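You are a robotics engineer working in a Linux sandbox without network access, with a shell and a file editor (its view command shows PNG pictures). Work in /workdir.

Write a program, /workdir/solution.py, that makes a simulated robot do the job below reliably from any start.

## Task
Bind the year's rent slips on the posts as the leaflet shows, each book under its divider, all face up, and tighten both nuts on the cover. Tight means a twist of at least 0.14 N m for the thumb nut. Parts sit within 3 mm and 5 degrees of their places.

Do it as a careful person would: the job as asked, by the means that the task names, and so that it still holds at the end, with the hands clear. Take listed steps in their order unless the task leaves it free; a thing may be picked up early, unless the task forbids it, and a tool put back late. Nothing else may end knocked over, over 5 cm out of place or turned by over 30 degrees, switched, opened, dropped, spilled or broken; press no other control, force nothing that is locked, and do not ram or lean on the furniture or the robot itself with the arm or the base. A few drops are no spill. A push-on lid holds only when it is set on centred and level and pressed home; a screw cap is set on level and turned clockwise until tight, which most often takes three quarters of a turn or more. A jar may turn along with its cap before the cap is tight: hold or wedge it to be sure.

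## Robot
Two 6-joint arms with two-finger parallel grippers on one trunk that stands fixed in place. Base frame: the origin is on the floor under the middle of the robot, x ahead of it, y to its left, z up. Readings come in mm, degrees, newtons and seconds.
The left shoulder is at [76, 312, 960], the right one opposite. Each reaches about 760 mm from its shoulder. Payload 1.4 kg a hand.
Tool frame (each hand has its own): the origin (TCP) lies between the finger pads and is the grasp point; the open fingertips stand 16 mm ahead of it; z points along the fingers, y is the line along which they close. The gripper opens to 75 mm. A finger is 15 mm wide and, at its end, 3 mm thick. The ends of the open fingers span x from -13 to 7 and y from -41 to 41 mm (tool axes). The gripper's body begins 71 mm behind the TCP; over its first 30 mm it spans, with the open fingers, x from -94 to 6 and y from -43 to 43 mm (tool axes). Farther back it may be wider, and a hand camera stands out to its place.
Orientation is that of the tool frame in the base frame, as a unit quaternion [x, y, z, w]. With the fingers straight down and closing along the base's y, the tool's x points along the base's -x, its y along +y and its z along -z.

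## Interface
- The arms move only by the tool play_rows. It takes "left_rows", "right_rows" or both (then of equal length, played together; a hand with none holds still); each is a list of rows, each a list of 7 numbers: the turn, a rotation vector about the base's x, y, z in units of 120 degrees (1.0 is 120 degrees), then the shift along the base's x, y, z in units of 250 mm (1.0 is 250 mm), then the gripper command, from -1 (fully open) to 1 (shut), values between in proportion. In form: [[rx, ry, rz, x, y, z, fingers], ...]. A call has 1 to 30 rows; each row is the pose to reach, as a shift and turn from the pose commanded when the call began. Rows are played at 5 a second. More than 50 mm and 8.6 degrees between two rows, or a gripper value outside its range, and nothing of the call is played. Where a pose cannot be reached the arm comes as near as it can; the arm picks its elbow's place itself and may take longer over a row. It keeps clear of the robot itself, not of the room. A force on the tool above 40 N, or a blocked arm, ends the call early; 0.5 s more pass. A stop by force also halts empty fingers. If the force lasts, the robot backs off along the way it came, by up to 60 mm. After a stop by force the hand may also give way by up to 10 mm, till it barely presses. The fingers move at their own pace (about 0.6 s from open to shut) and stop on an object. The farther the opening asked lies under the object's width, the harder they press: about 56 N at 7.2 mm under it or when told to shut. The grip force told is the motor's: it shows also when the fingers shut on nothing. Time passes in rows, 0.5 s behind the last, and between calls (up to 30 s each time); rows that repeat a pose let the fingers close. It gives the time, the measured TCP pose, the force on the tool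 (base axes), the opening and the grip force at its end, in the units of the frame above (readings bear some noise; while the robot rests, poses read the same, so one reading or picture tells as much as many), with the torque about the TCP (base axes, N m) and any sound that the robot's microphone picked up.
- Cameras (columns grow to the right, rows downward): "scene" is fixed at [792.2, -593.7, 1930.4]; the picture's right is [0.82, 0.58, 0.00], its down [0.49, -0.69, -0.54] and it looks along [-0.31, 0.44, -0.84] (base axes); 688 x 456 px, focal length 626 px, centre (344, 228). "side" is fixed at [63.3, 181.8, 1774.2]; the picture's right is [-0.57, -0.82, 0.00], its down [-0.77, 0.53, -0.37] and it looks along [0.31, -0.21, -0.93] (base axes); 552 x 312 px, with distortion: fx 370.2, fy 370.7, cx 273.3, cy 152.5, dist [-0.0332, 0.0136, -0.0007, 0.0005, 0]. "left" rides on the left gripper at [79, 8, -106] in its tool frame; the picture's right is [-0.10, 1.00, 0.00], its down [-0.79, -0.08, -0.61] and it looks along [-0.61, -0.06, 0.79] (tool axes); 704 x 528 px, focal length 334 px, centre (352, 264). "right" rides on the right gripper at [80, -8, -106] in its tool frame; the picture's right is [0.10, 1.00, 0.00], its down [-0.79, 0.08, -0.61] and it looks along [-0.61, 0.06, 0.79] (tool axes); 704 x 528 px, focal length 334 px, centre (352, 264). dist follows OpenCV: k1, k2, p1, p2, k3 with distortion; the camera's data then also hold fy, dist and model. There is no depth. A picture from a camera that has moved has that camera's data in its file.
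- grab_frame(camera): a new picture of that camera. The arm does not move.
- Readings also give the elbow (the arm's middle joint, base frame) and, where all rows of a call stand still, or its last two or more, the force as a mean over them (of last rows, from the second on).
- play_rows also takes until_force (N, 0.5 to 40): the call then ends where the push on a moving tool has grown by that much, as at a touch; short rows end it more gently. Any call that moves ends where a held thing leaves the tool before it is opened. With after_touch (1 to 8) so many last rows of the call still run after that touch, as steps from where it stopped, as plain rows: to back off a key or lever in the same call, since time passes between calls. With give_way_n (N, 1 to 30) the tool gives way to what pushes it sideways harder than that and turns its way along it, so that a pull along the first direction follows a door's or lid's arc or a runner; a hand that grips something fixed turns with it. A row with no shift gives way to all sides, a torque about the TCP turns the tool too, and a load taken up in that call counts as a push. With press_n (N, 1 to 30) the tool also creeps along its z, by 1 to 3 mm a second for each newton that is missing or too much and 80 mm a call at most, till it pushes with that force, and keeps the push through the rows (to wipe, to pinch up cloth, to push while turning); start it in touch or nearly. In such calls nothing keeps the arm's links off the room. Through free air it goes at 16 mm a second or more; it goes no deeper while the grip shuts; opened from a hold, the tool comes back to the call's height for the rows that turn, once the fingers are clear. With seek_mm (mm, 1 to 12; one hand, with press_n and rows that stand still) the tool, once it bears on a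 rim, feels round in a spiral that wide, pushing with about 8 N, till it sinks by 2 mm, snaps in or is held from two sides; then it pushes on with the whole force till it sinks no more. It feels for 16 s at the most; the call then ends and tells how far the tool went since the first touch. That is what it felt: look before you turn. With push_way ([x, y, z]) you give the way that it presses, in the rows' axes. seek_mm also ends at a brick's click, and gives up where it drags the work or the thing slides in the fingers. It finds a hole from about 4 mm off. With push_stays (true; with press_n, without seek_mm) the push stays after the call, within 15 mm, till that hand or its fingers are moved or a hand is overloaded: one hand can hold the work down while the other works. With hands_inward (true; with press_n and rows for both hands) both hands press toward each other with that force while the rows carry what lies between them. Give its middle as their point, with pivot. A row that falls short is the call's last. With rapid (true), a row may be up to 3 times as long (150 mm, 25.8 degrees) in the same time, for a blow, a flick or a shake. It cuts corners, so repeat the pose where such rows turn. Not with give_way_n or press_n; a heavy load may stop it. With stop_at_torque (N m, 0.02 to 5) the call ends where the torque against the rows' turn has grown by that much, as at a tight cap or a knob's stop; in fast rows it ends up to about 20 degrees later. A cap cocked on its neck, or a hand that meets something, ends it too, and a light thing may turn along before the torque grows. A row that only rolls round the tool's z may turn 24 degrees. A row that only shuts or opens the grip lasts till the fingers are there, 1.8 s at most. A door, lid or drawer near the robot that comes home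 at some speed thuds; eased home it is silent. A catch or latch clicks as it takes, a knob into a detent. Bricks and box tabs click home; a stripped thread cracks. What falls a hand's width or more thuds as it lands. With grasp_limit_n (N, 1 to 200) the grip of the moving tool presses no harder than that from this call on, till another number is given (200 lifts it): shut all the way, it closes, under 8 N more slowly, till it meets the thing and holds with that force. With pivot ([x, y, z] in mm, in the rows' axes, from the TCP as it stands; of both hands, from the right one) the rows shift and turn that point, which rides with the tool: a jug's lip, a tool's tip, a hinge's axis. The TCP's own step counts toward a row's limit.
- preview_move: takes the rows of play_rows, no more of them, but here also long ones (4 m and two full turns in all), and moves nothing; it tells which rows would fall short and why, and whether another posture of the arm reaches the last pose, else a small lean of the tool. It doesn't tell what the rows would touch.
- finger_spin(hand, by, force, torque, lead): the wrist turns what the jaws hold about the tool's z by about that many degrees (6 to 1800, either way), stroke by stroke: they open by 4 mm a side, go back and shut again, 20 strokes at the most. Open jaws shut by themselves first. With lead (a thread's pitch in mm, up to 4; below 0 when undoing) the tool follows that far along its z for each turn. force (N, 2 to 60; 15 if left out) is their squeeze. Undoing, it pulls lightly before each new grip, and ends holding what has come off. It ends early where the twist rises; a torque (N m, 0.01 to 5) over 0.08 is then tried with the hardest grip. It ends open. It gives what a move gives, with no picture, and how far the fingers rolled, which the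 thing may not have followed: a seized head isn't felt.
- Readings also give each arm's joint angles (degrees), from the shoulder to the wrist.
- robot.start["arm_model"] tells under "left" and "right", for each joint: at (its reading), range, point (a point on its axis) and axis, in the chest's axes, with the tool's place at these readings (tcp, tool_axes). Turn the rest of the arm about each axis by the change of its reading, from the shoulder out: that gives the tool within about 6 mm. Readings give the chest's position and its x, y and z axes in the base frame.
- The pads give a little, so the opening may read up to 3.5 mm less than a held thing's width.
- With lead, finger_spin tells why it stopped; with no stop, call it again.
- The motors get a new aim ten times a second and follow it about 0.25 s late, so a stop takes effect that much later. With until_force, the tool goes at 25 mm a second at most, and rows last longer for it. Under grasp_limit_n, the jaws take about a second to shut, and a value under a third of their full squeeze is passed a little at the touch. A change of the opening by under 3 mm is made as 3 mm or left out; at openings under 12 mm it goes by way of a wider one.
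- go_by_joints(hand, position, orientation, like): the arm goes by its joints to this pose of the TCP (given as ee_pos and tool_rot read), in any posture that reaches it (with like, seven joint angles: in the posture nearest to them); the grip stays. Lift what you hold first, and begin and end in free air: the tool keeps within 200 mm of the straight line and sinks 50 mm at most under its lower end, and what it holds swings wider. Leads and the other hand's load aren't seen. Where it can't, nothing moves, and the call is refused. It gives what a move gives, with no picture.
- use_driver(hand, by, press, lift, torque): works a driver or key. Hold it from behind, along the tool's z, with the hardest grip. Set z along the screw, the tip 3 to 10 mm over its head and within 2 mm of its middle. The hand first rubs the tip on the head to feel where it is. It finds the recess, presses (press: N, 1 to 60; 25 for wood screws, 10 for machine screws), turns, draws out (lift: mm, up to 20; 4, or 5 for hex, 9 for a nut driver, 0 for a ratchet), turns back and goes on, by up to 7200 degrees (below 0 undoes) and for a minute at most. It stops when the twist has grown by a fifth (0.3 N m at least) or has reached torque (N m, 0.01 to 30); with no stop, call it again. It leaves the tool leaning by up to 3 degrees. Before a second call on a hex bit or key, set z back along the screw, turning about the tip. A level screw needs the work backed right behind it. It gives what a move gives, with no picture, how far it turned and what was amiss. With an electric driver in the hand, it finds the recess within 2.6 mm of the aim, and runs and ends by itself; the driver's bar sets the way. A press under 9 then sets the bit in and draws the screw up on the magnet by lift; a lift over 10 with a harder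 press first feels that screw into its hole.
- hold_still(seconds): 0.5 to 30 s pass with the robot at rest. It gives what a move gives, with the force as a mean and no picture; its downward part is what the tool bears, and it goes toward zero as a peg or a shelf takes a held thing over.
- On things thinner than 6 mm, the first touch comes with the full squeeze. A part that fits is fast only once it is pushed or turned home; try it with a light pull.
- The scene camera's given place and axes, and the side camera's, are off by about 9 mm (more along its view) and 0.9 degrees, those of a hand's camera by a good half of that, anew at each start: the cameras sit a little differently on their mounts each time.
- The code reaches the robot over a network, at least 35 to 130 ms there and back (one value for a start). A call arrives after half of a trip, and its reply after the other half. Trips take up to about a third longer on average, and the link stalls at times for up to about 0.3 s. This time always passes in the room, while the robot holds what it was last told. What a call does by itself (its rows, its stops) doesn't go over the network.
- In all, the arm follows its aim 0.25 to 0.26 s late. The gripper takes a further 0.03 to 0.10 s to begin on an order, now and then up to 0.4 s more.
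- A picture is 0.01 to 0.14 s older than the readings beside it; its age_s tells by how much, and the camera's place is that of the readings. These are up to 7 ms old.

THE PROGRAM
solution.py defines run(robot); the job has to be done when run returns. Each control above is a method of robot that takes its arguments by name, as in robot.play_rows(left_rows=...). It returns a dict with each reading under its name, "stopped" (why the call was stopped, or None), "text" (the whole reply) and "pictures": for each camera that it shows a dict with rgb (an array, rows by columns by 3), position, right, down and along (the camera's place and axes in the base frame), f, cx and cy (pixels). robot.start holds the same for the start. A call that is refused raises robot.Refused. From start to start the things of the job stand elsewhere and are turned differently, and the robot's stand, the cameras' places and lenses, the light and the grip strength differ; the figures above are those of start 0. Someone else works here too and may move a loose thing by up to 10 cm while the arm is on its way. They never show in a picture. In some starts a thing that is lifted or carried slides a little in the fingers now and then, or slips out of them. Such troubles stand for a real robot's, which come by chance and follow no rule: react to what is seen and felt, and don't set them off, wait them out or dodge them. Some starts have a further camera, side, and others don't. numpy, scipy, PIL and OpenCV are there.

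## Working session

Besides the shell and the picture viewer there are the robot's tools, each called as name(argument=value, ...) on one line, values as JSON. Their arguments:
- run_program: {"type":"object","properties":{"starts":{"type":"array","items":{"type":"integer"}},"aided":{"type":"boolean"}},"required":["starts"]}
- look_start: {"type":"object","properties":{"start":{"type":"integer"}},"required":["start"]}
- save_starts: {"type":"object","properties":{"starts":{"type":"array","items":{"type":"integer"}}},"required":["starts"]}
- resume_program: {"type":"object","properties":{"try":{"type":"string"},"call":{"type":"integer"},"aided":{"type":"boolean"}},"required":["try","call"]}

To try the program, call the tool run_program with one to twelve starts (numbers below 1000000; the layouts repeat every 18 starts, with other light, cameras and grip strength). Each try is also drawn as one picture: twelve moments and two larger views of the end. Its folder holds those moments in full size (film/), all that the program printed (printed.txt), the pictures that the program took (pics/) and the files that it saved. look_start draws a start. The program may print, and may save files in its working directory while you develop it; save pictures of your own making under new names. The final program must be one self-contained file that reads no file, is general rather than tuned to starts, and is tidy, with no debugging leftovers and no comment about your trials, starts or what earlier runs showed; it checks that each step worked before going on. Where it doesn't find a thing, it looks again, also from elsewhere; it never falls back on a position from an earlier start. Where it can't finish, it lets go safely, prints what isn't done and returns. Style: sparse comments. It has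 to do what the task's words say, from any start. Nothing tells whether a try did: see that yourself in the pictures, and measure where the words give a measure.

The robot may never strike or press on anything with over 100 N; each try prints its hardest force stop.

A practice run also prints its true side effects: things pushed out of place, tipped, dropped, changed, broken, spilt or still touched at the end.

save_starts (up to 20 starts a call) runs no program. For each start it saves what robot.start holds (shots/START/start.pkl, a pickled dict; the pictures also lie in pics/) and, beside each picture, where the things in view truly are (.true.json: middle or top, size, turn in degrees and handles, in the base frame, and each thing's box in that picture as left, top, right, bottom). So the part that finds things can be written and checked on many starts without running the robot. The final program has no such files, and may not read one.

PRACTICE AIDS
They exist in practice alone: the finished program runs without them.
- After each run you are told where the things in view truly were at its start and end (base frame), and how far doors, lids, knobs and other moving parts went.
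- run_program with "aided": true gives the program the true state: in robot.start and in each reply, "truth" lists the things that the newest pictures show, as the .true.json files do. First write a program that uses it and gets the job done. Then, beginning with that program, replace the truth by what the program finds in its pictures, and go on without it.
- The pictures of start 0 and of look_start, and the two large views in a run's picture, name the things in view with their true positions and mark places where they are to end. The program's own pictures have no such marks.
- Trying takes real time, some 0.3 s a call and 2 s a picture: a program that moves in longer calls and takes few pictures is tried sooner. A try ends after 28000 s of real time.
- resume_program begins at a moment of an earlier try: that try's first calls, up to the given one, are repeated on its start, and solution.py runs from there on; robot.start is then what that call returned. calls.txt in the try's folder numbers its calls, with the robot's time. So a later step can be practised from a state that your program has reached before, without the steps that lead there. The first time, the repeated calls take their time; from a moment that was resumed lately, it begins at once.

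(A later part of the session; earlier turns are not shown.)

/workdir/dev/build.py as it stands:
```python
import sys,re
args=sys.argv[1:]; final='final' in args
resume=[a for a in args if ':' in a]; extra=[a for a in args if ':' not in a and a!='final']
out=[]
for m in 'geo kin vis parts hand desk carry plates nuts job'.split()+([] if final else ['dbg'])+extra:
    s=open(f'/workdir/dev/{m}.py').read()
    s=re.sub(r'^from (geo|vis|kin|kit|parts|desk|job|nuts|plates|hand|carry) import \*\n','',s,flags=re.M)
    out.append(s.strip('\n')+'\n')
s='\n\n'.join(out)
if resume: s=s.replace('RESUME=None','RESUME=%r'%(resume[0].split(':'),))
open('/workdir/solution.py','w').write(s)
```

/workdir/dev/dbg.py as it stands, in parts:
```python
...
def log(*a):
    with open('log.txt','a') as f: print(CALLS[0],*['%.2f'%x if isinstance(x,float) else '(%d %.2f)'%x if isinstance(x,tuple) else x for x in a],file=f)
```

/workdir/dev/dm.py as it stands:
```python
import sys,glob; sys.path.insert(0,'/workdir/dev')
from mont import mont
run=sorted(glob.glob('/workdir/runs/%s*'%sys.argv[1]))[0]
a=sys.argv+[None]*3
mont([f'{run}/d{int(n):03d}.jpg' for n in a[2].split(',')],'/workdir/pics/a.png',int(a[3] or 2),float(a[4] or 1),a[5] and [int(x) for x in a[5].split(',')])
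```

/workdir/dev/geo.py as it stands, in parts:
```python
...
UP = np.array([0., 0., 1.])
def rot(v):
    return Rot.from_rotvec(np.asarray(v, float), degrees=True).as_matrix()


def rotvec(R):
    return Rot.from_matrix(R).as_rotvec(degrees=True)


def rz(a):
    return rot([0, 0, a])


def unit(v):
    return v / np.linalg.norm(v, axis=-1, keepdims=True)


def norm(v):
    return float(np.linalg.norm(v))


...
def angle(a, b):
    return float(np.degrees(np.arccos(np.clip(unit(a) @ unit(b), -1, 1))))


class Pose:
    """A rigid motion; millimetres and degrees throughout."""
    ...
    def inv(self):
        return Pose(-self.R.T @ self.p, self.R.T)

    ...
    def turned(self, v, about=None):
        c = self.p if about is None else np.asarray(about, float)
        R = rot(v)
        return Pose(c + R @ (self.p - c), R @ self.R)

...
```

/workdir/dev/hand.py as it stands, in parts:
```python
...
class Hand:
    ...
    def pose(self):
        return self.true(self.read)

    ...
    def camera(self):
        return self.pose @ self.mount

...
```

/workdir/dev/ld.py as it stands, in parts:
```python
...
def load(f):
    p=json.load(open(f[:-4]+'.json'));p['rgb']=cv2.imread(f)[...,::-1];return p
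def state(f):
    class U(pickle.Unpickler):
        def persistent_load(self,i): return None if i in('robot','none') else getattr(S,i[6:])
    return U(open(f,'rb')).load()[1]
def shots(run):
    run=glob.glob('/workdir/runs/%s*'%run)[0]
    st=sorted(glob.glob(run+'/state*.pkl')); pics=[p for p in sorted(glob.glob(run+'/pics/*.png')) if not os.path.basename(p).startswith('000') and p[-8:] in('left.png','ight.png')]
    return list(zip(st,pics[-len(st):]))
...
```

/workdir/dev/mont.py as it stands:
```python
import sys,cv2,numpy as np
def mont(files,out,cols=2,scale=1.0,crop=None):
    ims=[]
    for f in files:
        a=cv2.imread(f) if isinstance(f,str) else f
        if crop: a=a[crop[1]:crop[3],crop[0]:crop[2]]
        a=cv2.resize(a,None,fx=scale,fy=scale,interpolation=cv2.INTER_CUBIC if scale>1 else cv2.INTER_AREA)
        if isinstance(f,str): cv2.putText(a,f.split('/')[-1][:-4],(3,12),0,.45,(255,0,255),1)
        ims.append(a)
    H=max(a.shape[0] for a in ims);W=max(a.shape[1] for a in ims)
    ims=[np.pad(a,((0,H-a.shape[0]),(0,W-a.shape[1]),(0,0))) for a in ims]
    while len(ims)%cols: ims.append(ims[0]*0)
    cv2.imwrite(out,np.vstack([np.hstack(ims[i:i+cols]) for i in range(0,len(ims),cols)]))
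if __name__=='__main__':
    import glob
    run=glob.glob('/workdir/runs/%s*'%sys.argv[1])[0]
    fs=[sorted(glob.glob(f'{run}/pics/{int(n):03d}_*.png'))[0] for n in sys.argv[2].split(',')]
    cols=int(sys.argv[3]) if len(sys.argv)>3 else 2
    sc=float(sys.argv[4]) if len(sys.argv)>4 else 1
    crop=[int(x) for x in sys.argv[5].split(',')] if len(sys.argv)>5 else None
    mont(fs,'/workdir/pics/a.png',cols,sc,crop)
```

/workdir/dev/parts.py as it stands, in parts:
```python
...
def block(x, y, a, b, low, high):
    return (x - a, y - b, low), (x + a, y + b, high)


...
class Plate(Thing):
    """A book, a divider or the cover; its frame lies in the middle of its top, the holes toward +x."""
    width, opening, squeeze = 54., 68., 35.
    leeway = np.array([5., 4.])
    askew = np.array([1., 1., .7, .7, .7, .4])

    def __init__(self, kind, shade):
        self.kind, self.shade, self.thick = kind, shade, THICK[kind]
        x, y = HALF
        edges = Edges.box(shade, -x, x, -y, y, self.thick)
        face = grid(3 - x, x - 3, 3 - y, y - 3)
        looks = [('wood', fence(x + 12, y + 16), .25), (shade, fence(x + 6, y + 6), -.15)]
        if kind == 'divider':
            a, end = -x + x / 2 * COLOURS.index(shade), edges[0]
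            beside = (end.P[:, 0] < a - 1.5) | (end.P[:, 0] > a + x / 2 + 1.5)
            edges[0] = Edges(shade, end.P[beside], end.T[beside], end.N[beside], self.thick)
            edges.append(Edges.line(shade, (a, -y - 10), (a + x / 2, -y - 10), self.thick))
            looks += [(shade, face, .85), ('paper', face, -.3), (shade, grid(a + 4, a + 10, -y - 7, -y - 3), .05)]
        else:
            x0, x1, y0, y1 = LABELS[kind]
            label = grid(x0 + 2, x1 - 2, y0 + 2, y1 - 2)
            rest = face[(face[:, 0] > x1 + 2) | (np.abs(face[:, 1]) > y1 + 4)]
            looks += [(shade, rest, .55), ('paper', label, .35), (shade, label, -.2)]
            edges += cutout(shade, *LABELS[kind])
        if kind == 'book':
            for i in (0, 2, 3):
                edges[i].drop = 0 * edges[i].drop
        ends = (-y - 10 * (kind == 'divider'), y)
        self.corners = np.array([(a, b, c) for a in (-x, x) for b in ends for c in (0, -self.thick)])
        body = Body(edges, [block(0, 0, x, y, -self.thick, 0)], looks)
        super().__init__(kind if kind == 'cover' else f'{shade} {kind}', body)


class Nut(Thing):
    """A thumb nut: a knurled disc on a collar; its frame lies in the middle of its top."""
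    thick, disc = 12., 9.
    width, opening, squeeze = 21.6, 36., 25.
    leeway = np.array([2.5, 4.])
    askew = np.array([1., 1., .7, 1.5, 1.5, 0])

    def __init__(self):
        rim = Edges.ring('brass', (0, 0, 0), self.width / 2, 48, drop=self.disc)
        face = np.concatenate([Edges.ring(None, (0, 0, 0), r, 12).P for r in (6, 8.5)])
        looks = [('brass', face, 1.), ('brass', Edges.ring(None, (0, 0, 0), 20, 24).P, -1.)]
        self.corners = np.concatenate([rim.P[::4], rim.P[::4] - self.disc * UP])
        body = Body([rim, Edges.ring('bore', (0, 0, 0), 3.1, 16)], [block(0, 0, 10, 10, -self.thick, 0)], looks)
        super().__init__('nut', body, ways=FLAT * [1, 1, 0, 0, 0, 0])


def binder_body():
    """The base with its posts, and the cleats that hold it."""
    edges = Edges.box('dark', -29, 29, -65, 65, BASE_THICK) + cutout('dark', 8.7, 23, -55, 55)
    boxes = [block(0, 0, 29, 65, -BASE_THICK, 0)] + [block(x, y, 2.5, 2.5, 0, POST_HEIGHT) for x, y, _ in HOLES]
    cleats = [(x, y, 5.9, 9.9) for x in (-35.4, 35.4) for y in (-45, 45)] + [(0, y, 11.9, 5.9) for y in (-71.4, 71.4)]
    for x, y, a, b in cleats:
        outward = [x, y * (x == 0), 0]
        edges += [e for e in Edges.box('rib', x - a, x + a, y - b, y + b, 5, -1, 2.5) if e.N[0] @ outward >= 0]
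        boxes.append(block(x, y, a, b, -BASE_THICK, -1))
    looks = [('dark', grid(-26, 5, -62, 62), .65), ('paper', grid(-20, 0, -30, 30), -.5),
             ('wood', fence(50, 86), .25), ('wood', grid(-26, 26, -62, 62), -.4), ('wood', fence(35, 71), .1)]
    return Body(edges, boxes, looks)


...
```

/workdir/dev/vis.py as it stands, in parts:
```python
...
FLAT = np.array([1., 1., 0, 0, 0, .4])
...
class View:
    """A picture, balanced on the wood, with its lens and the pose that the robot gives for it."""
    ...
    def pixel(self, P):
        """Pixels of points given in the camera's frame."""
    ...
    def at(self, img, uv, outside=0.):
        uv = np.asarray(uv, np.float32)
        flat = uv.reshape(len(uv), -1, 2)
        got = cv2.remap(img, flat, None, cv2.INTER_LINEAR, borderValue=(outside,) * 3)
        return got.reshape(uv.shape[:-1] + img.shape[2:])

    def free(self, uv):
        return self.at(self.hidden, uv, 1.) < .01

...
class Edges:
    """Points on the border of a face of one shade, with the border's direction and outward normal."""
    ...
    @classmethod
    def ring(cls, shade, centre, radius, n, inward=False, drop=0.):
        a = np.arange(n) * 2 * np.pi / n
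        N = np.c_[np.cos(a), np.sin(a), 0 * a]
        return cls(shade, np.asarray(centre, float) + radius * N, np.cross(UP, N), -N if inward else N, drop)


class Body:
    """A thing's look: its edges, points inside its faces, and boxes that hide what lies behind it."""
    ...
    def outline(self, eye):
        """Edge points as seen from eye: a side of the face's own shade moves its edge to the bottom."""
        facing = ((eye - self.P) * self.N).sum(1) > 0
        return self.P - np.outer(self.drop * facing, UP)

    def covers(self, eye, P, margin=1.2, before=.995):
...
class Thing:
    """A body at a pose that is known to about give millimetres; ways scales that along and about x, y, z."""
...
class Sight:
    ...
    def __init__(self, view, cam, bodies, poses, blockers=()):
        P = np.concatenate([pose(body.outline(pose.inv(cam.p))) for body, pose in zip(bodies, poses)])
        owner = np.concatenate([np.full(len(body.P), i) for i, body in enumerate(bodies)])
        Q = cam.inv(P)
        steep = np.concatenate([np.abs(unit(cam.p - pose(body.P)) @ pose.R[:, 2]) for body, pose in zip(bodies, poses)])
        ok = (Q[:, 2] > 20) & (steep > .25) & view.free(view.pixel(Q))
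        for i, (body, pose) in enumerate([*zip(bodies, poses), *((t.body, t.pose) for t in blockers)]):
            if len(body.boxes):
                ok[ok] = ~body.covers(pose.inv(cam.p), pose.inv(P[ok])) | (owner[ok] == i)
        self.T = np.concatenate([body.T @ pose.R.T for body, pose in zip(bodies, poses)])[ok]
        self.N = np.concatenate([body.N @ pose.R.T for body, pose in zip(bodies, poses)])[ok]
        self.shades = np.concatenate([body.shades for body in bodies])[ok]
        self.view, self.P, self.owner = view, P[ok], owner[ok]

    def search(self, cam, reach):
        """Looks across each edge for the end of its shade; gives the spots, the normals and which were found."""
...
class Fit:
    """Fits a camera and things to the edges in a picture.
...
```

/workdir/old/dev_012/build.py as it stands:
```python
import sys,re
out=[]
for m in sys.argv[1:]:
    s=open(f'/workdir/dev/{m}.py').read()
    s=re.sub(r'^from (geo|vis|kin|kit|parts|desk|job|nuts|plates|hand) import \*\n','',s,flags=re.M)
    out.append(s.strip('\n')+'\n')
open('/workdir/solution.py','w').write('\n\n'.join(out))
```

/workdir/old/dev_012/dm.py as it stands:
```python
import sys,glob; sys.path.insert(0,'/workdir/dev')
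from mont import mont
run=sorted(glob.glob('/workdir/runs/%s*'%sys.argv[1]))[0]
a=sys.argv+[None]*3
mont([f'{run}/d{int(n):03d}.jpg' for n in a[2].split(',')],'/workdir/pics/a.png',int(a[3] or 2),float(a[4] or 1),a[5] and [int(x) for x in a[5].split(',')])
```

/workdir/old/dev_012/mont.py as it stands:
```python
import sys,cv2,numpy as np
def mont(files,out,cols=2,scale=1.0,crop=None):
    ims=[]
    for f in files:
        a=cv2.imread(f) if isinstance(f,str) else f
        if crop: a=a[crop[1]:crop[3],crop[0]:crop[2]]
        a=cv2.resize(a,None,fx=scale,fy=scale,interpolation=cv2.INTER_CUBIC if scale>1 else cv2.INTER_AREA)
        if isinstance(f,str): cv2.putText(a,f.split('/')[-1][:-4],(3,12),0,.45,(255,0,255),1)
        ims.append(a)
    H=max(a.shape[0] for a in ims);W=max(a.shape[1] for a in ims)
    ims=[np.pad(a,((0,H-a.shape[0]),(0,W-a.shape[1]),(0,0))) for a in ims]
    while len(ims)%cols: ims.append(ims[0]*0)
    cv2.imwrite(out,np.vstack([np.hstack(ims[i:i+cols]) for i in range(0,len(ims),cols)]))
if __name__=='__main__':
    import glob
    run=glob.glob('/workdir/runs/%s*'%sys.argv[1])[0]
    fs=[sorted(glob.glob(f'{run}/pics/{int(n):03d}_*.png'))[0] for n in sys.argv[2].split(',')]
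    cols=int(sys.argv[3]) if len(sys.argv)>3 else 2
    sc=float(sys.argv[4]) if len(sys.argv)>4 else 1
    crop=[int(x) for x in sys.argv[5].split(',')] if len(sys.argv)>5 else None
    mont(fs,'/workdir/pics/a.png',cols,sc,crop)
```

```bash
cd /workdir; ls runs/019_start1/d0[0-4]*; python3 dev/dm.py 019_start1 19,22,31,34 2 0.8
```

```text
runs/019_start1/d005.jpg
runs/019_start1/d006.jpg
runs/019_start1/d009.jpg
runs/019_start1/d010.jpg
runs/019_start1/d013.jpg
runs/019_start1/d015.jpg
runs/019_start1/d017.jpg
runs/019_start1/d019.jpg
runs/019_start1/d023.jpg
runs/019_start1/d025.jpg
runs/019_start1/d027.jpg
runs/019_start1/d029.jpg
runs/019_start1/d031.jpg
runs/019_start1/d035.jpg
runs/019_start1/d037.jpg
runs/019_start1/d039.jpg
runs/019_start1/d041.jpg
runs/019_start1/d043.jpg
runs/019_start1/d045.jpg
runs/019_start1/d048.jpg[ WARN:0@0.011] global loadsave.cpp:275 findDecoder imread_('/workdir/runs/019_start1/d022.jpg'): can't open/read file: check file path/integrity
Traceback (most recent call last):
  File "/workdir/dev/dm.py", line 5, in <module>
    mont([f'{run}/d{int(n):03d}.jpg' for n in a[2].split(',')],'/workdir/pics/a.png',int(a[3] or 2),float(a[4] or 1),a[5] and [int(x) for x in a[5].split(',')])
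    ~~~~^^^^^^^^^^^^^^^^^^^^^^^^^^^^^^^^^^^^^^^^^^^^^^^^^^^^^^^^^^^^^^^^^^^^^^^^^^^^^^^^^^^^^^^^^^^^^^^^^^^^^^^^^^^^^^^^^^^^^^^^^^^^^^^^^^^^^^^^^^^^^^^^^^^^^^^^
  File "/workdir/dev/mont.py", line 7, in mont
    a=cv2.resize(a,None,fx=scale,fy=scale,interpolation=cv2.INTER_CUBIC if scale>1 else cv2.INTER_AREA)
cv2.error: OpenCV(4.12.0) /io/opencv/modules/imgproc/src/resize.cpp:4208: error: (-215:Assertion failed) !ssize.empty() in function 'resize'
```

View /workdir/pics/a.png

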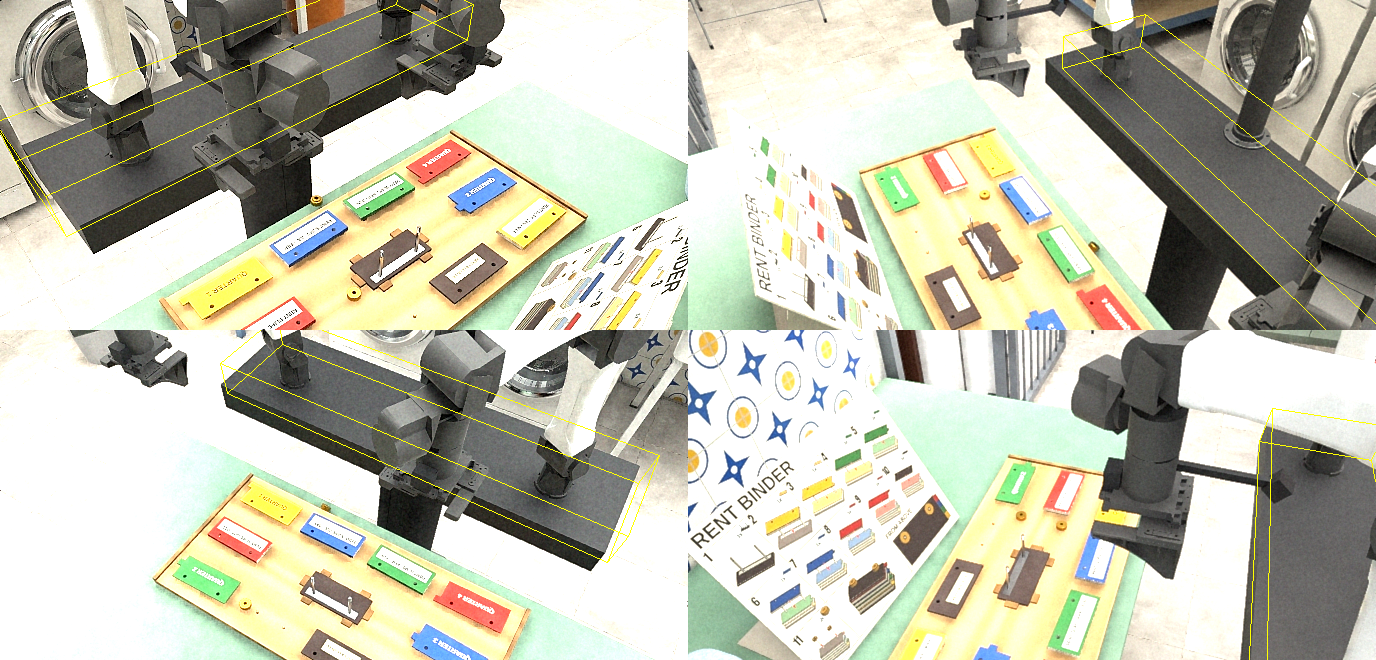

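```bash
cd /workdir; python3 dev/dm.py 019_start1 19,23,31,35 2 0.8; sed -n '19,23p;31,35p' runs/019_start1/calls.txt; grep -v ' see ' runs/019_start1/log.txt | awk '$1>=155 && $1<=178 || $1>=270 && $1<=290 || $1>=349 && $1<=372' | cut -c1-130
```

```text
19 36.4 s grab_frame
20 40.0 s play_rows
21 42.0 s play_rows
22 44.4 s play_rows
23 44.5 s grab_frame
31 62.6 s grab_frame
32 65.9 s play_rows
33 67.1 s play_rows
34 69.5 s play_rows
35 69.6 s grab_frame
155 placed green book (208 0.99) [ 0.3  0.5  1.2][-0.4  0.3  0.1] 1.78
155 SAVED t=236
155 green divider 96.35 right [-4.  -8.7  8.9][-77.2 121.2  28.1] [ 409.2  102.9  756. ]
158 over green divider (99 1.00) [ 0.2 -0.1  0. ]
160 over green divider (107 1.00) [ 0.3  0.2  0. ]
162 pick green divider [-0.3 -0.7] -0.96 False
172 green divider 31.55 left [ 0.   5.5  8.4][ 116.4 -116.4   20.5] None
175 over green divider (9 0.08) [ 0.  0.  0.]
176 locate green divider 0.94 [ 414.  118.  756.]
178 inspect green divider 118.00 [-110.9   93.6    5.3][ -0.1  -0.3 -21.2]
178 green divider 29.57 left [ 0.   5.5  8.4][ 116.4 -116.4   20.5] None
270 placed blue divider (118 1.00) [-0.3 -0.2  0.4][ 0.3  0.1  0. ] 0.90
270 SAVED t=401
270 red book 74.88 right [-0.  -6.2  8.9][-113.4  113.4   25.1] [ 409.2  102.9  761. ]
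273 over red book (182 0.95) [-0.2 -0.7  0. ]
275 over red book (202 0.96) [-0.1 -1.3  0. ]
277 pick red book [ 0.6 -0. ] -1.85 False
287 red book 32.01 left [ 0.   5.5  7.4][ 116.4 -116.4   20.5] None
290 over red book (210 1.00) [ 1.2  1.3 -0.4]
349 placed red divider (119 1.00) [ 0.2 -1.   0.1][ 0.   0.2 -0.3] 1.25
349 SAVED t=511
349 cover 91.78 left [-2.9 19.3  7.3][ 132.9 -103.9   30.7] [ 412.4  258.4  758. ]
351 over cover (177 0.98) [-0.7 -0.4  0. ]
353 over cover (171 0.95) [-1.1  0.2  0. ]
355 pick cover [ 0.7 -2.9] 2.69 False
357 pick cover [-1.9  0.9] 0.68 False
367 cover 29.11 left [ 0.   5.5  7.4][ 116.4 -116.4   20.5] None
369 over cover (178 0.99) [ 0.9  1.5 -0.8]
371 over cover (172 0.96) [ 0.   0.4 -1.1]
```

View /workdir/pics/a.png

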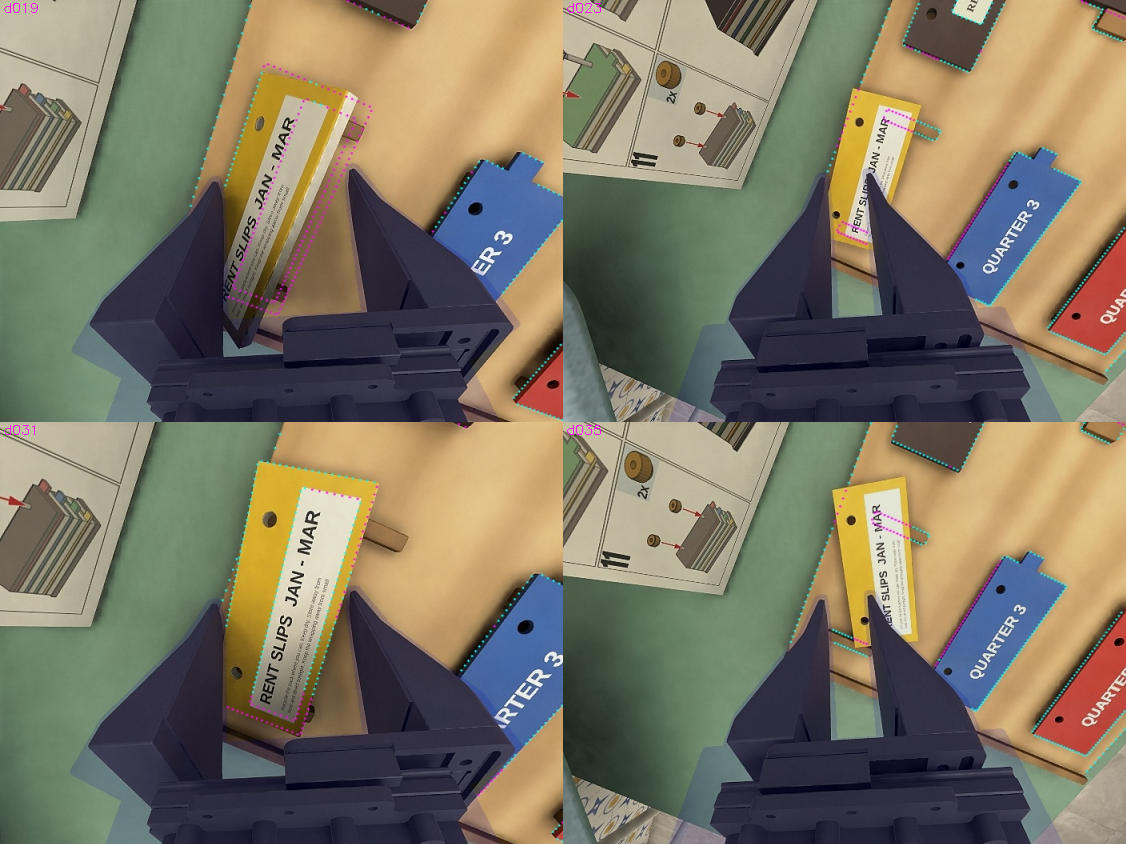

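```bash
cd /workdir; cp -r dev old/dev_020; cd dev; python3 - <<'E'
import re
def sub(f,a,b):
    s=open(f).read(); assert s.count(a)==1,(f,a,s.count(a)); open(f,'w').write(s.replace(a,b))
sub('vis.py','''        """Edge points as seen from eye: a side of the face's own shade moves its edge to the bottom."""
        facing = ((eye - self.P) * self.N).sum(1) > 0
        return self.P - np.outer(self.drop * facing, UP)
''','''        """The edges as seen from eye: a side of the face's own shade moves its edge to the bottom."""
        sight = unit(eye - self.P)
        P = self.P - np.outer(self.drop * ((sight * self.N).sum(1) > 0), UP)
        steep = np.abs(sight[:, 2]) > .25
        return Edges(self.shades[steep], P[steep], self.T[steep], self.N[steep])
''')
sub('vis.py','''        P = np.concatenate([pose(body.outline(pose.inv(cam.p))) for body, pose in zip(bodies, poses)])
        owner = np.concatenate([np.full(len(body.P), i) for i, body in enumerate(bodies)])
        Q = cam.inv(P)
        steep = np.concatenate([np.abs(unit(cam.p - pose(body.P)) @ pose.R[:, 2]) for body, pose in zip(bodies, poses)])
        ok = (Q[:, 2] > 20) & (steep > .25) & view.free(view.pixel(Q))
''','''        seen = [body.outline(pose.inv(cam.p)) for body, pose in zip(bodies, poses)]
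        P = np.concatenate([pose(e.P) for e, pose in zip(seen, poses)])
        owner = np.concatenate([np.full(len(e.P), i) for i, e in enumerate(seen)])
        Q = cam.inv(P)
        ok = (Q[:, 2] > 20) & view.free(view.pixel(Q))
''')
sub('vis.py','''        self.T = np.concatenate([body.T @ pose.R.T for body, pose in zip(bodies, poses)])[ok]
        self.N = np.concatenate([body.N @ pose.R.T for body, pose in zip(bodies, poses)])[ok]
        self.shades = np.concatenate([body.shades for body in bodies])[ok]
''','''        self.T = np.concatenate([e.T @ pose.R.T for e, pose in zip(seen, poses)])[ok]
        self.N = np.concatenate([e.N @ pose.R.T for e, pose in zip(seen, poses)])[ok]
        self.shades = np.concatenate([e.shade for e in seen])[ok]
''')
sub('vis.py','''        flat = uv.reshape(len(uv), -1, 2)
''','''        if not uv.size:
            return np.zeros(uv.shape[:-1] + img.shape[2:])
        flat = uv.reshape(len(uv), -1, 2)
''')
sub('vis.py','''    def ring(cls, shade, centre, radius, n, inward=False, drop=0.):
        a = np.arange(n) * 2 * np.pi / n
        N = np.c_[np.cos(a), np.sin(a), 0 * a]
        return cls(shade, np.asarray(centre, float) + radius * N, np.cross(UP, N), -N if inward else N, drop)
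''','''    def ring(cls, shade, radius, n, z=0.):
        a = np.arange(n) * 2 * np.pi / n
        N = np.c_[np.cos(a), np.sin(a), 0 * a]
        return cls(shade, radius * N + z * UP, np.cross(UP, N), N)
''')
s=open('parts.py').read()
i=s.index('class Nut(Thing)'); j=s.index('def binder_body')
s=s[:i]+'''class Disc(Body):
    """A nut's look from any side: its outline, and the end of its bore that faces the eye."""

    def outline(self, eye):
        rays = unit(self.P - eye)
        across = np.linalg.svd(rays.mean(0)[None])[2][1:]
        P = self.P[cv2.convexHull(np.float32(100 * rays @ across.T), returnPoints=False).ravel()]
        steep = unit(eye)[2]
        bore = Edges.ring('bore', 3.1, 16 * (abs(steep) > .35), -Nut.thick * (steep < 0))
        return Edges(np.array(['brass'] * len(P) + ['bore'] * len(bore.P)), np.r_[P, bore.P],
                     np.r_[unit(np.roll(P, 1, 0) - np.roll(P, -1, 0)), bore.T], np.r_[unit(P - Nut.middle), bore.N])


class Nut(Thing):
    """A thumb nut: a knurled disc on a collar; its frame lies in the middle of its top."""
    thick, disc = 12., 9.
    middle = -disc / 2 * UP
    width, opening, squeeze = 21.6, 36., 25.
    leeway = np.array([2.5, 4.])
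    askew = np.array([1., 1., .7, 1.5, 1.5, 1.5])
    level = np.array([1., 1., 0, 0, 0, 0])
    attitudes = [(0, 0, 0), (180, 0, 0)] + [rz(a) @ [tilt, 0, 0] for tilt in (45, 90, 135) for a in range(0, 360, 45)]

    def __init__(self):
        r = self.width / 2
        rings = [Edges.ring('brass', radius, 48, z) for radius, z in ((r, 0), (r + .02, -3), (r + .02, -6), (r, -9))]
        rings.append(Edges.ring('brass', 7.4, 24, -self.thick))
        face = np.concatenate([Edges.ring(None, radius, 12).P for radius in (6, 8.5)])
        looks = [('brass', face, 1.), ('brass', Edges.ring(None, 20, 24).P, -1.)]
        body = Disc(rings, [block(0, 0, 10, 10, -self.thick, 0)], looks)
        self.corners = body.P[::4]
        super().__init__('nut', body, ways=self.level)

    def likeness(self, view, cam, pose):
        """How well the face that shows suits a pose: the top is plain, the other side has the collar's step."""
        steep = unit(pose.inv(cam.p))[2]
        if abs(steep) < .35:
            return .9
        spokes = np.stack([Edges.ring(None, r, 24, -self.disc * (steep < 0)).P for r in np.linspace(5.2, 9.2, 9)], 1)
        shine = view.at(view.V, view.pixel(cam.inv(pose(spokes))))
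        stepped = np.mean(np.ptp(shine, axis=1) > .15 * shine.mean(1) + .02)
        return 1 - .6 * (stepped if steep > 0 else 1 - stepped)


'''+s[j:]
s=s.replace('''    askew = np.array([1., 1., .7, .7, .7, .4])
''','''    askew, level = np.array([1., 1., .7, .7, .7, .4]), FLAT
    attitudes = [rotvec(rot(slant) @ rz(turn)) for turn in (0, 180)
                 for slant in ((0, 0, 0), (40, 0, 0), (-40, 0, 0), (0, 25, 0), (0, -25, 0))]
''')
s=s.replace('''        body = Body(edges, [block(0, 0, x, y, -self.thick, 0)], looks)
        super().__init__(kind if kind == 'cover' else f'{shade} {kind}', body)
''','''        self.middle = -self.thick / 2 * UP
        body = Body(edges, [block(0, 0, x, y, -self.thick, 0)], looks)
        super().__init__(kind if kind == 'cover' else f'{shade} {kind}', body)

    def likeness(self, view, cam, pose):
        return 1.
''')
open('parts.py','w').write(s)
E
cd ..; python3 dev/build.py; cat > dev/t25.py <<'E'
from ld import *
import re,time
def insp(view,cam,guess,show=True):
    nut=Nut(); out=[]
    for a in nut.attitudes:
        t=Thing('n',nut.body,(guess@Pose().turned(a,nut.middle)))
        fit=Fit(view,cam,[t],15*nut.askew,reaches=(14,7,3,2,2)); p=fit.poses[t]
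        lk=nut.likeness(view,cam,p)
        out.append((fit.count*fit.share*lk,fit.count,fit.share,lk,p))
    out.sort(key=lambda o:-o[0]); b=out[0]
    alt=next((o for o in out if angle(o[4].R[:,2],b[4].R[:,2])>30),b)
    f=lambda o:'%4.0f n=%d sh=%.2f lk=%.2f tilt=%3.0f az=%4.0f c=%s'%(*o[:4],o[4].tilt,np.degrees(np.arctan2(o[4].R[1,2],o[4].R[0,2])),o[4](nut.middle).round())
    return f(b)+' | '+f(alt)
if __name__=='__main__':
  for s in (5,8,17):
    L=open(f'/workdir/runs/020_start{s}/log.txt').read()
    c=np.array([float(x) for x in re.search(r' nut \[([^\]]*)\] \[',L).group(1).split()]); print(s,c)
    for st,pic in shots(f'020_start{s}')[5:]:
        d=state(st); h=d.working; v=View(load(pic))
        if v.V.mean()<.15: continue
        t=time.time(); print(st[-7:-4],insp(v,h.camera,Pose(c+[3,-3,9])),'%.1fs'%(time.time()-t))
E
cd dev; python3 t25.py
```

```text
5 [251.3 -67.1 736. ]
014   37 n=55 sh=0.86 lk=0.78 tilt=167 az= -84 c=[251. -67. 738.] |   34 n=62 sh=0.89 lk=0.62 tilt= 13 az=  52 c=[249. -69. 728.] 0.2s
016   50 n=66 sh=0.94 lk=0.80 tilt= 17 az=-164 c=[253. -67. 729.] |   45 n=64 sh=0.91 lk=0.78 tilt= 25 az= -28 c=[255. -67. 721.] 0.2s
018    0 n=0 sh=0.00 lk=1.00 tilt=  0 az=   0 c=[254. -70. 740.] |    0 n=0 sh=0.00 lk=0.40 tilt=180 az= -90 c=[254. -70. 740.] 0.2s
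020    0 n=0 sh=0.00 lk=1.00 tilt=  0 az=   0 c=[254. -70. 740.] |    0 n=0 sh=0.00 lk=0.40 tilt=180 az= -90 c=[254. -70. 740.] 0.2s
023   36 n=54 sh=0.77 lk=0.88 tilt=177 az= -26 c=[252. -67. 731.] |   30 n=53 sh=0.76 lk=0.75 tilt= 17 az=  -7 c=[261. -68. 720.] 0.2s
025   43 n=57 sh=0.81 lk=0.93 tilt=168 az=   2 c=[251. -66. 734.] |   29 n=46 sh=0.66 lk=0.95 tilt=140 az=  88 c=[250. -66. 739.] 0.2s
8 [ 325.9   11.6  739. ]
013   59 n=65 sh=0.93 lk=0.97 tilt= 42 az=-176 c=[ 324.   11.  738.] |   34 n=56 sh=0.80 lk=0.75 tilt=134 az= -81 c=[ 325.   12.  740.] 0.2s
015   57 n=63 sh=0.90 lk=1.00 tilt= 41 az=-179 c=[ 324.   11.  742.] |   27 n=49 sh=0.70 lk=0.80 tilt= 20 az=  44 c=[ 324.   11.  739.] 0.2s
017   55 n=62 sh=0.89 lk=1.00 tilt= 47 az= 170 c=[ 329.   10.  736.] |   23 n=44 sh=0.63 lk=0.82 tilt= 15 az= 156 c=[ 338.   10.  728.] 0.2s
019   60 n=65 sh=0.93 lk=1.00 tilt= 46 az= 174 c=[ 329.   11.  736.] |   26 n=46 sh=0.66 lk=0.85 tilt= 88 az= 165 c=[ 335.   10.  732.] 0.2s
021   70 n=70 sh=1.00 lk=1.00 tilt= 32 az=-177 c=[ 327.   11.  735.] |   34 n=52 sh=0.74 lk=0.88 tilt= 49 az= 143 c=[ 331.   10.  728.] 0.2s
023   53 n=61 sh=0.87 lk=1.00 tilt= 40 az=-178 c=[ 324.   12.  741.] |   31 n=61 sh=0.87 lk=0.58 tilt=151 az=   0 c=[ 325.   11.  736.] 0.2s
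17 [258.2 -99.2 740. ]
013   41 n=54 sh=0.82 lk=0.93 tilt= 52 az= 171 c=[257. -99. 743.] |   19 n=45 sh=0.64 lk=0.65 tilt=170 az= -79 c=[256. -99. 740.] 0.2s
015   51 n=60 sh=0.86 lk=1.00 tilt= 54 az= 170 c=[257. -99. 739.] |   35 n=61 sh=0.87 lk=0.65 tilt=138 az=  -8 c=[256. -99. 745.] 0.2s
017    0 n=0 sh=0.00 lk=1.00 tilt=  0 az=   0 c=[ 261. -102.  744.] |    0 n=0 sh=0.00 lk=0.40 tilt=180 az= -90 c=[ 261. -102.  744.] 0.2s
019    0 n=0 sh=0.00 lk=1.00 tilt=  0 az=   0 c=[ 261. -102.  744.] |    0 n=0 sh=0.00 lk=0.40 tilt=180 az= -90 c=[ 261. -102.  744.] 0.2s
021   46 n=57 sh=0.81 lk=1.00 tilt= 53 az= 175 c=[255. -98. 744.] |   23 n=54 sh=0.77 lk=0.55 tilt=133 az=  -5 c=[257. -99. 741.] 0.2s
```

```bash
cd /workdir/dev; cat > t26.py <<'E'
from ld import *
import re
def stat(view,cam,pose):
    steep=unit(pose.inv(cam.p))[2]
    spokes=np.stack([Edges.ring(None,r,24,-9*(steep<0)).P for r in np.linspace(5.4,9.,9)],1)
    g=view.at(view.img,view.pixel(cam.inv(pose(spokes))))[...,:2].mean(-1)
    a=np.ptp(g,axis=1)/g.mean(1)
    m=g.mean(0)
    return 'd=%3.0f steep=%5.2f V=%3.0f med=%.2f q25=%.2f prof=%.2f'%(norm(cam.p-pose.p),steep,g.mean(),np.median(a),np.quantile(a,.25),np.ptp(m)/m.mean())
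nut=Nut()
def fit(v,cam,pose):
    t=Thing('n',nut.body,pose); f=Fit(v,cam,[t],8*nut.askew*[1,1,1,.05,.05,0],reaches=(14,7,3,2,2)); return f,f.poses[t]
rng=np.random.default_rng(0)
for run in ('018_start0','019_start9','019_start3','019_start1','020_start5','020_start8','020_start17'):
    L=shots(run); k=0
    for i in rng.permutation(len(L)):
        st,pic=L[i]; d=state(st); h=d.working
        if h is None or h.load is not None: continue
        for n in d.nuts:
            if n.pose is None or n.pose.p[2]>770 or n.pose.p[0]<290 or k>=5: continue
            Q=h.camera.inv(n.pose.p)
            if norm(Q)>290 or abs(Q[0])>.7*Q[2] or not -.7*Q[2]<Q[1]<.1*Q[2] or unit(h.camera.p-n.pose.p)[2]<.6: continue
            v=View(load(pic)); f,p=fit(v,h.camera,n.pose); k+=1
            print(run[4:],'sh=%.2f z=%.1f'%(f.share,p.p[2]),stat(v,h.camera,p))
        if k>=5: break
for st,pic in shots('020_start5')[5:]:
    d=state(st); h=d.working; v=View(load(pic))
    for R,z in ((rot([180,0,0]),730),(np.eye(3),742)):
        f,p=fit(v,h.camera,Pose([251,-67,z],R))
        if f.count: print(st[-7:-4],'sh=%.2f z=%.1f'%(f.share,p.p[2]),stat(v,h.camera,p))
E
python3 t26.py
```

```text
start0 sh=1.00 z=755.9 d=207 steep= 0.69 V=149 med=0.03 q25=0.02 prof=0.01
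start0 sh=1.00 z=755.9 d=208 steep= 0.69 V=150 med=0.02 q25=0.02 prof=0.01
start0 sh=1.00 z=755.1 d=200 steep= 0.81 V=196 med=0.01 q25=0.01 prof=0.00
start0 sh=0.99 z=755.8 d=141 steep= 0.62 V=100 med=0.04 q25=0.02 prof=0.00
start0 sh=1.00 z=757.0 d=142 steep= 0.61 V=117 med=0.02 q25=0.01 prof=0.01
start9 sh=0.99 z=754.2 d=194 steep= 0.79 V=205 med=0.01 q25=0.01 prof=0.00
start9 sh=1.00 z=754.8 d=193 steep= 0.79 V=205 med=0.01 q25=0.01 prof=0.01
start9 sh=1.00 z=755.1 d=272 steep= 0.75 V=113 med=0.02 q25=0.01 prof=0.01
start9 sh=0.79 z=751.4 d=291 steep= 0.72 V=208 med=0.01 q25=0.01 prof=0.01
start9 sh=0.94 z=754.3 d=189 steep= 0.88 V=218 med=0.01 q25=0.00 prof=0.00
start3 sh=1.00 z=755.0 d=203 steep= 0.82 V= 83 med=0.05 q25=0.04 prof=0.01
start3 sh=1.00 z=754.0 d=239 steep= 0.70 V= 95 med=0.04 q25=0.03 prof=0.00
start3 sh=1.00 z=755.3 d=191 steep= 0.74 V= 92 med=0.03 q25=0.02 prof=0.01
start3 sh=1.00 z=754.3 d=292 steep= 0.89 V=107 med=0.04 q25=0.03 prof=0.01
start3 sh=1.00 z=756.4 d=159 steep= 0.61 V=106 med=0.03 q25=0.03 prof=0.01
start1 sh=0.79 z=757.1 d= 96 steep= 0.64 V=131 med=0.05 q25=0.04 prof=0.01
start1 sh=0.99 z=757.3 d=255 steep= 0.93 V=129 med=0.02 q25=0.02 prof=0.01
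start1 sh=1.00 z=755.8 d=180 steep= 0.66 V= 92 med=0.03 q25=0.02 prof=0.01
start1 sh=0.99 z=757.1 d=255 steep= 0.93 V=130 med=0.02 q25=0.02 prof=0.01
start1 sh=1.00 z=756.2 d=187 steep= 0.72 V=106 med=0.02 q25=0.02 prof=0.00
014 sh=0.80 z=712.5 d=276 steep=-0.97 V=145 med=0.33 q25=0.21 prof=0.26
014 sh=0.71 z=723.7 d=265 steep= 0.97 V=145 med=0.31 q25=0.21 prof=0.23
016 sh=0.83 z=717.2 d=231 steep=-0.97 V=130 med=0.21 q25=0.15 prof=0.23
016 sh=0.79 z=726.2 d=222 steep= 0.97 V=131 med=0.22 q25=0.13 prof=0.23
023 sh=0.73 z=726.2 d=170 steep=-0.87 V= 84 med=0.33 q25=0.19 prof=0.13
023 sh=0.66 z=735.2 d=162 steep= 0.86 V= 84 med=0.34 q25=0.19 prof=0.13
025 sh=0.73 z=723.2 d=185 steep=-1.00 V=198 med=0.34 q25=0.30 prof=0.33
025 sh=0.73 z=732.3 d=176 steep= 1.00 V=198 med=0.34 q25=0.30 prof=0.33
```

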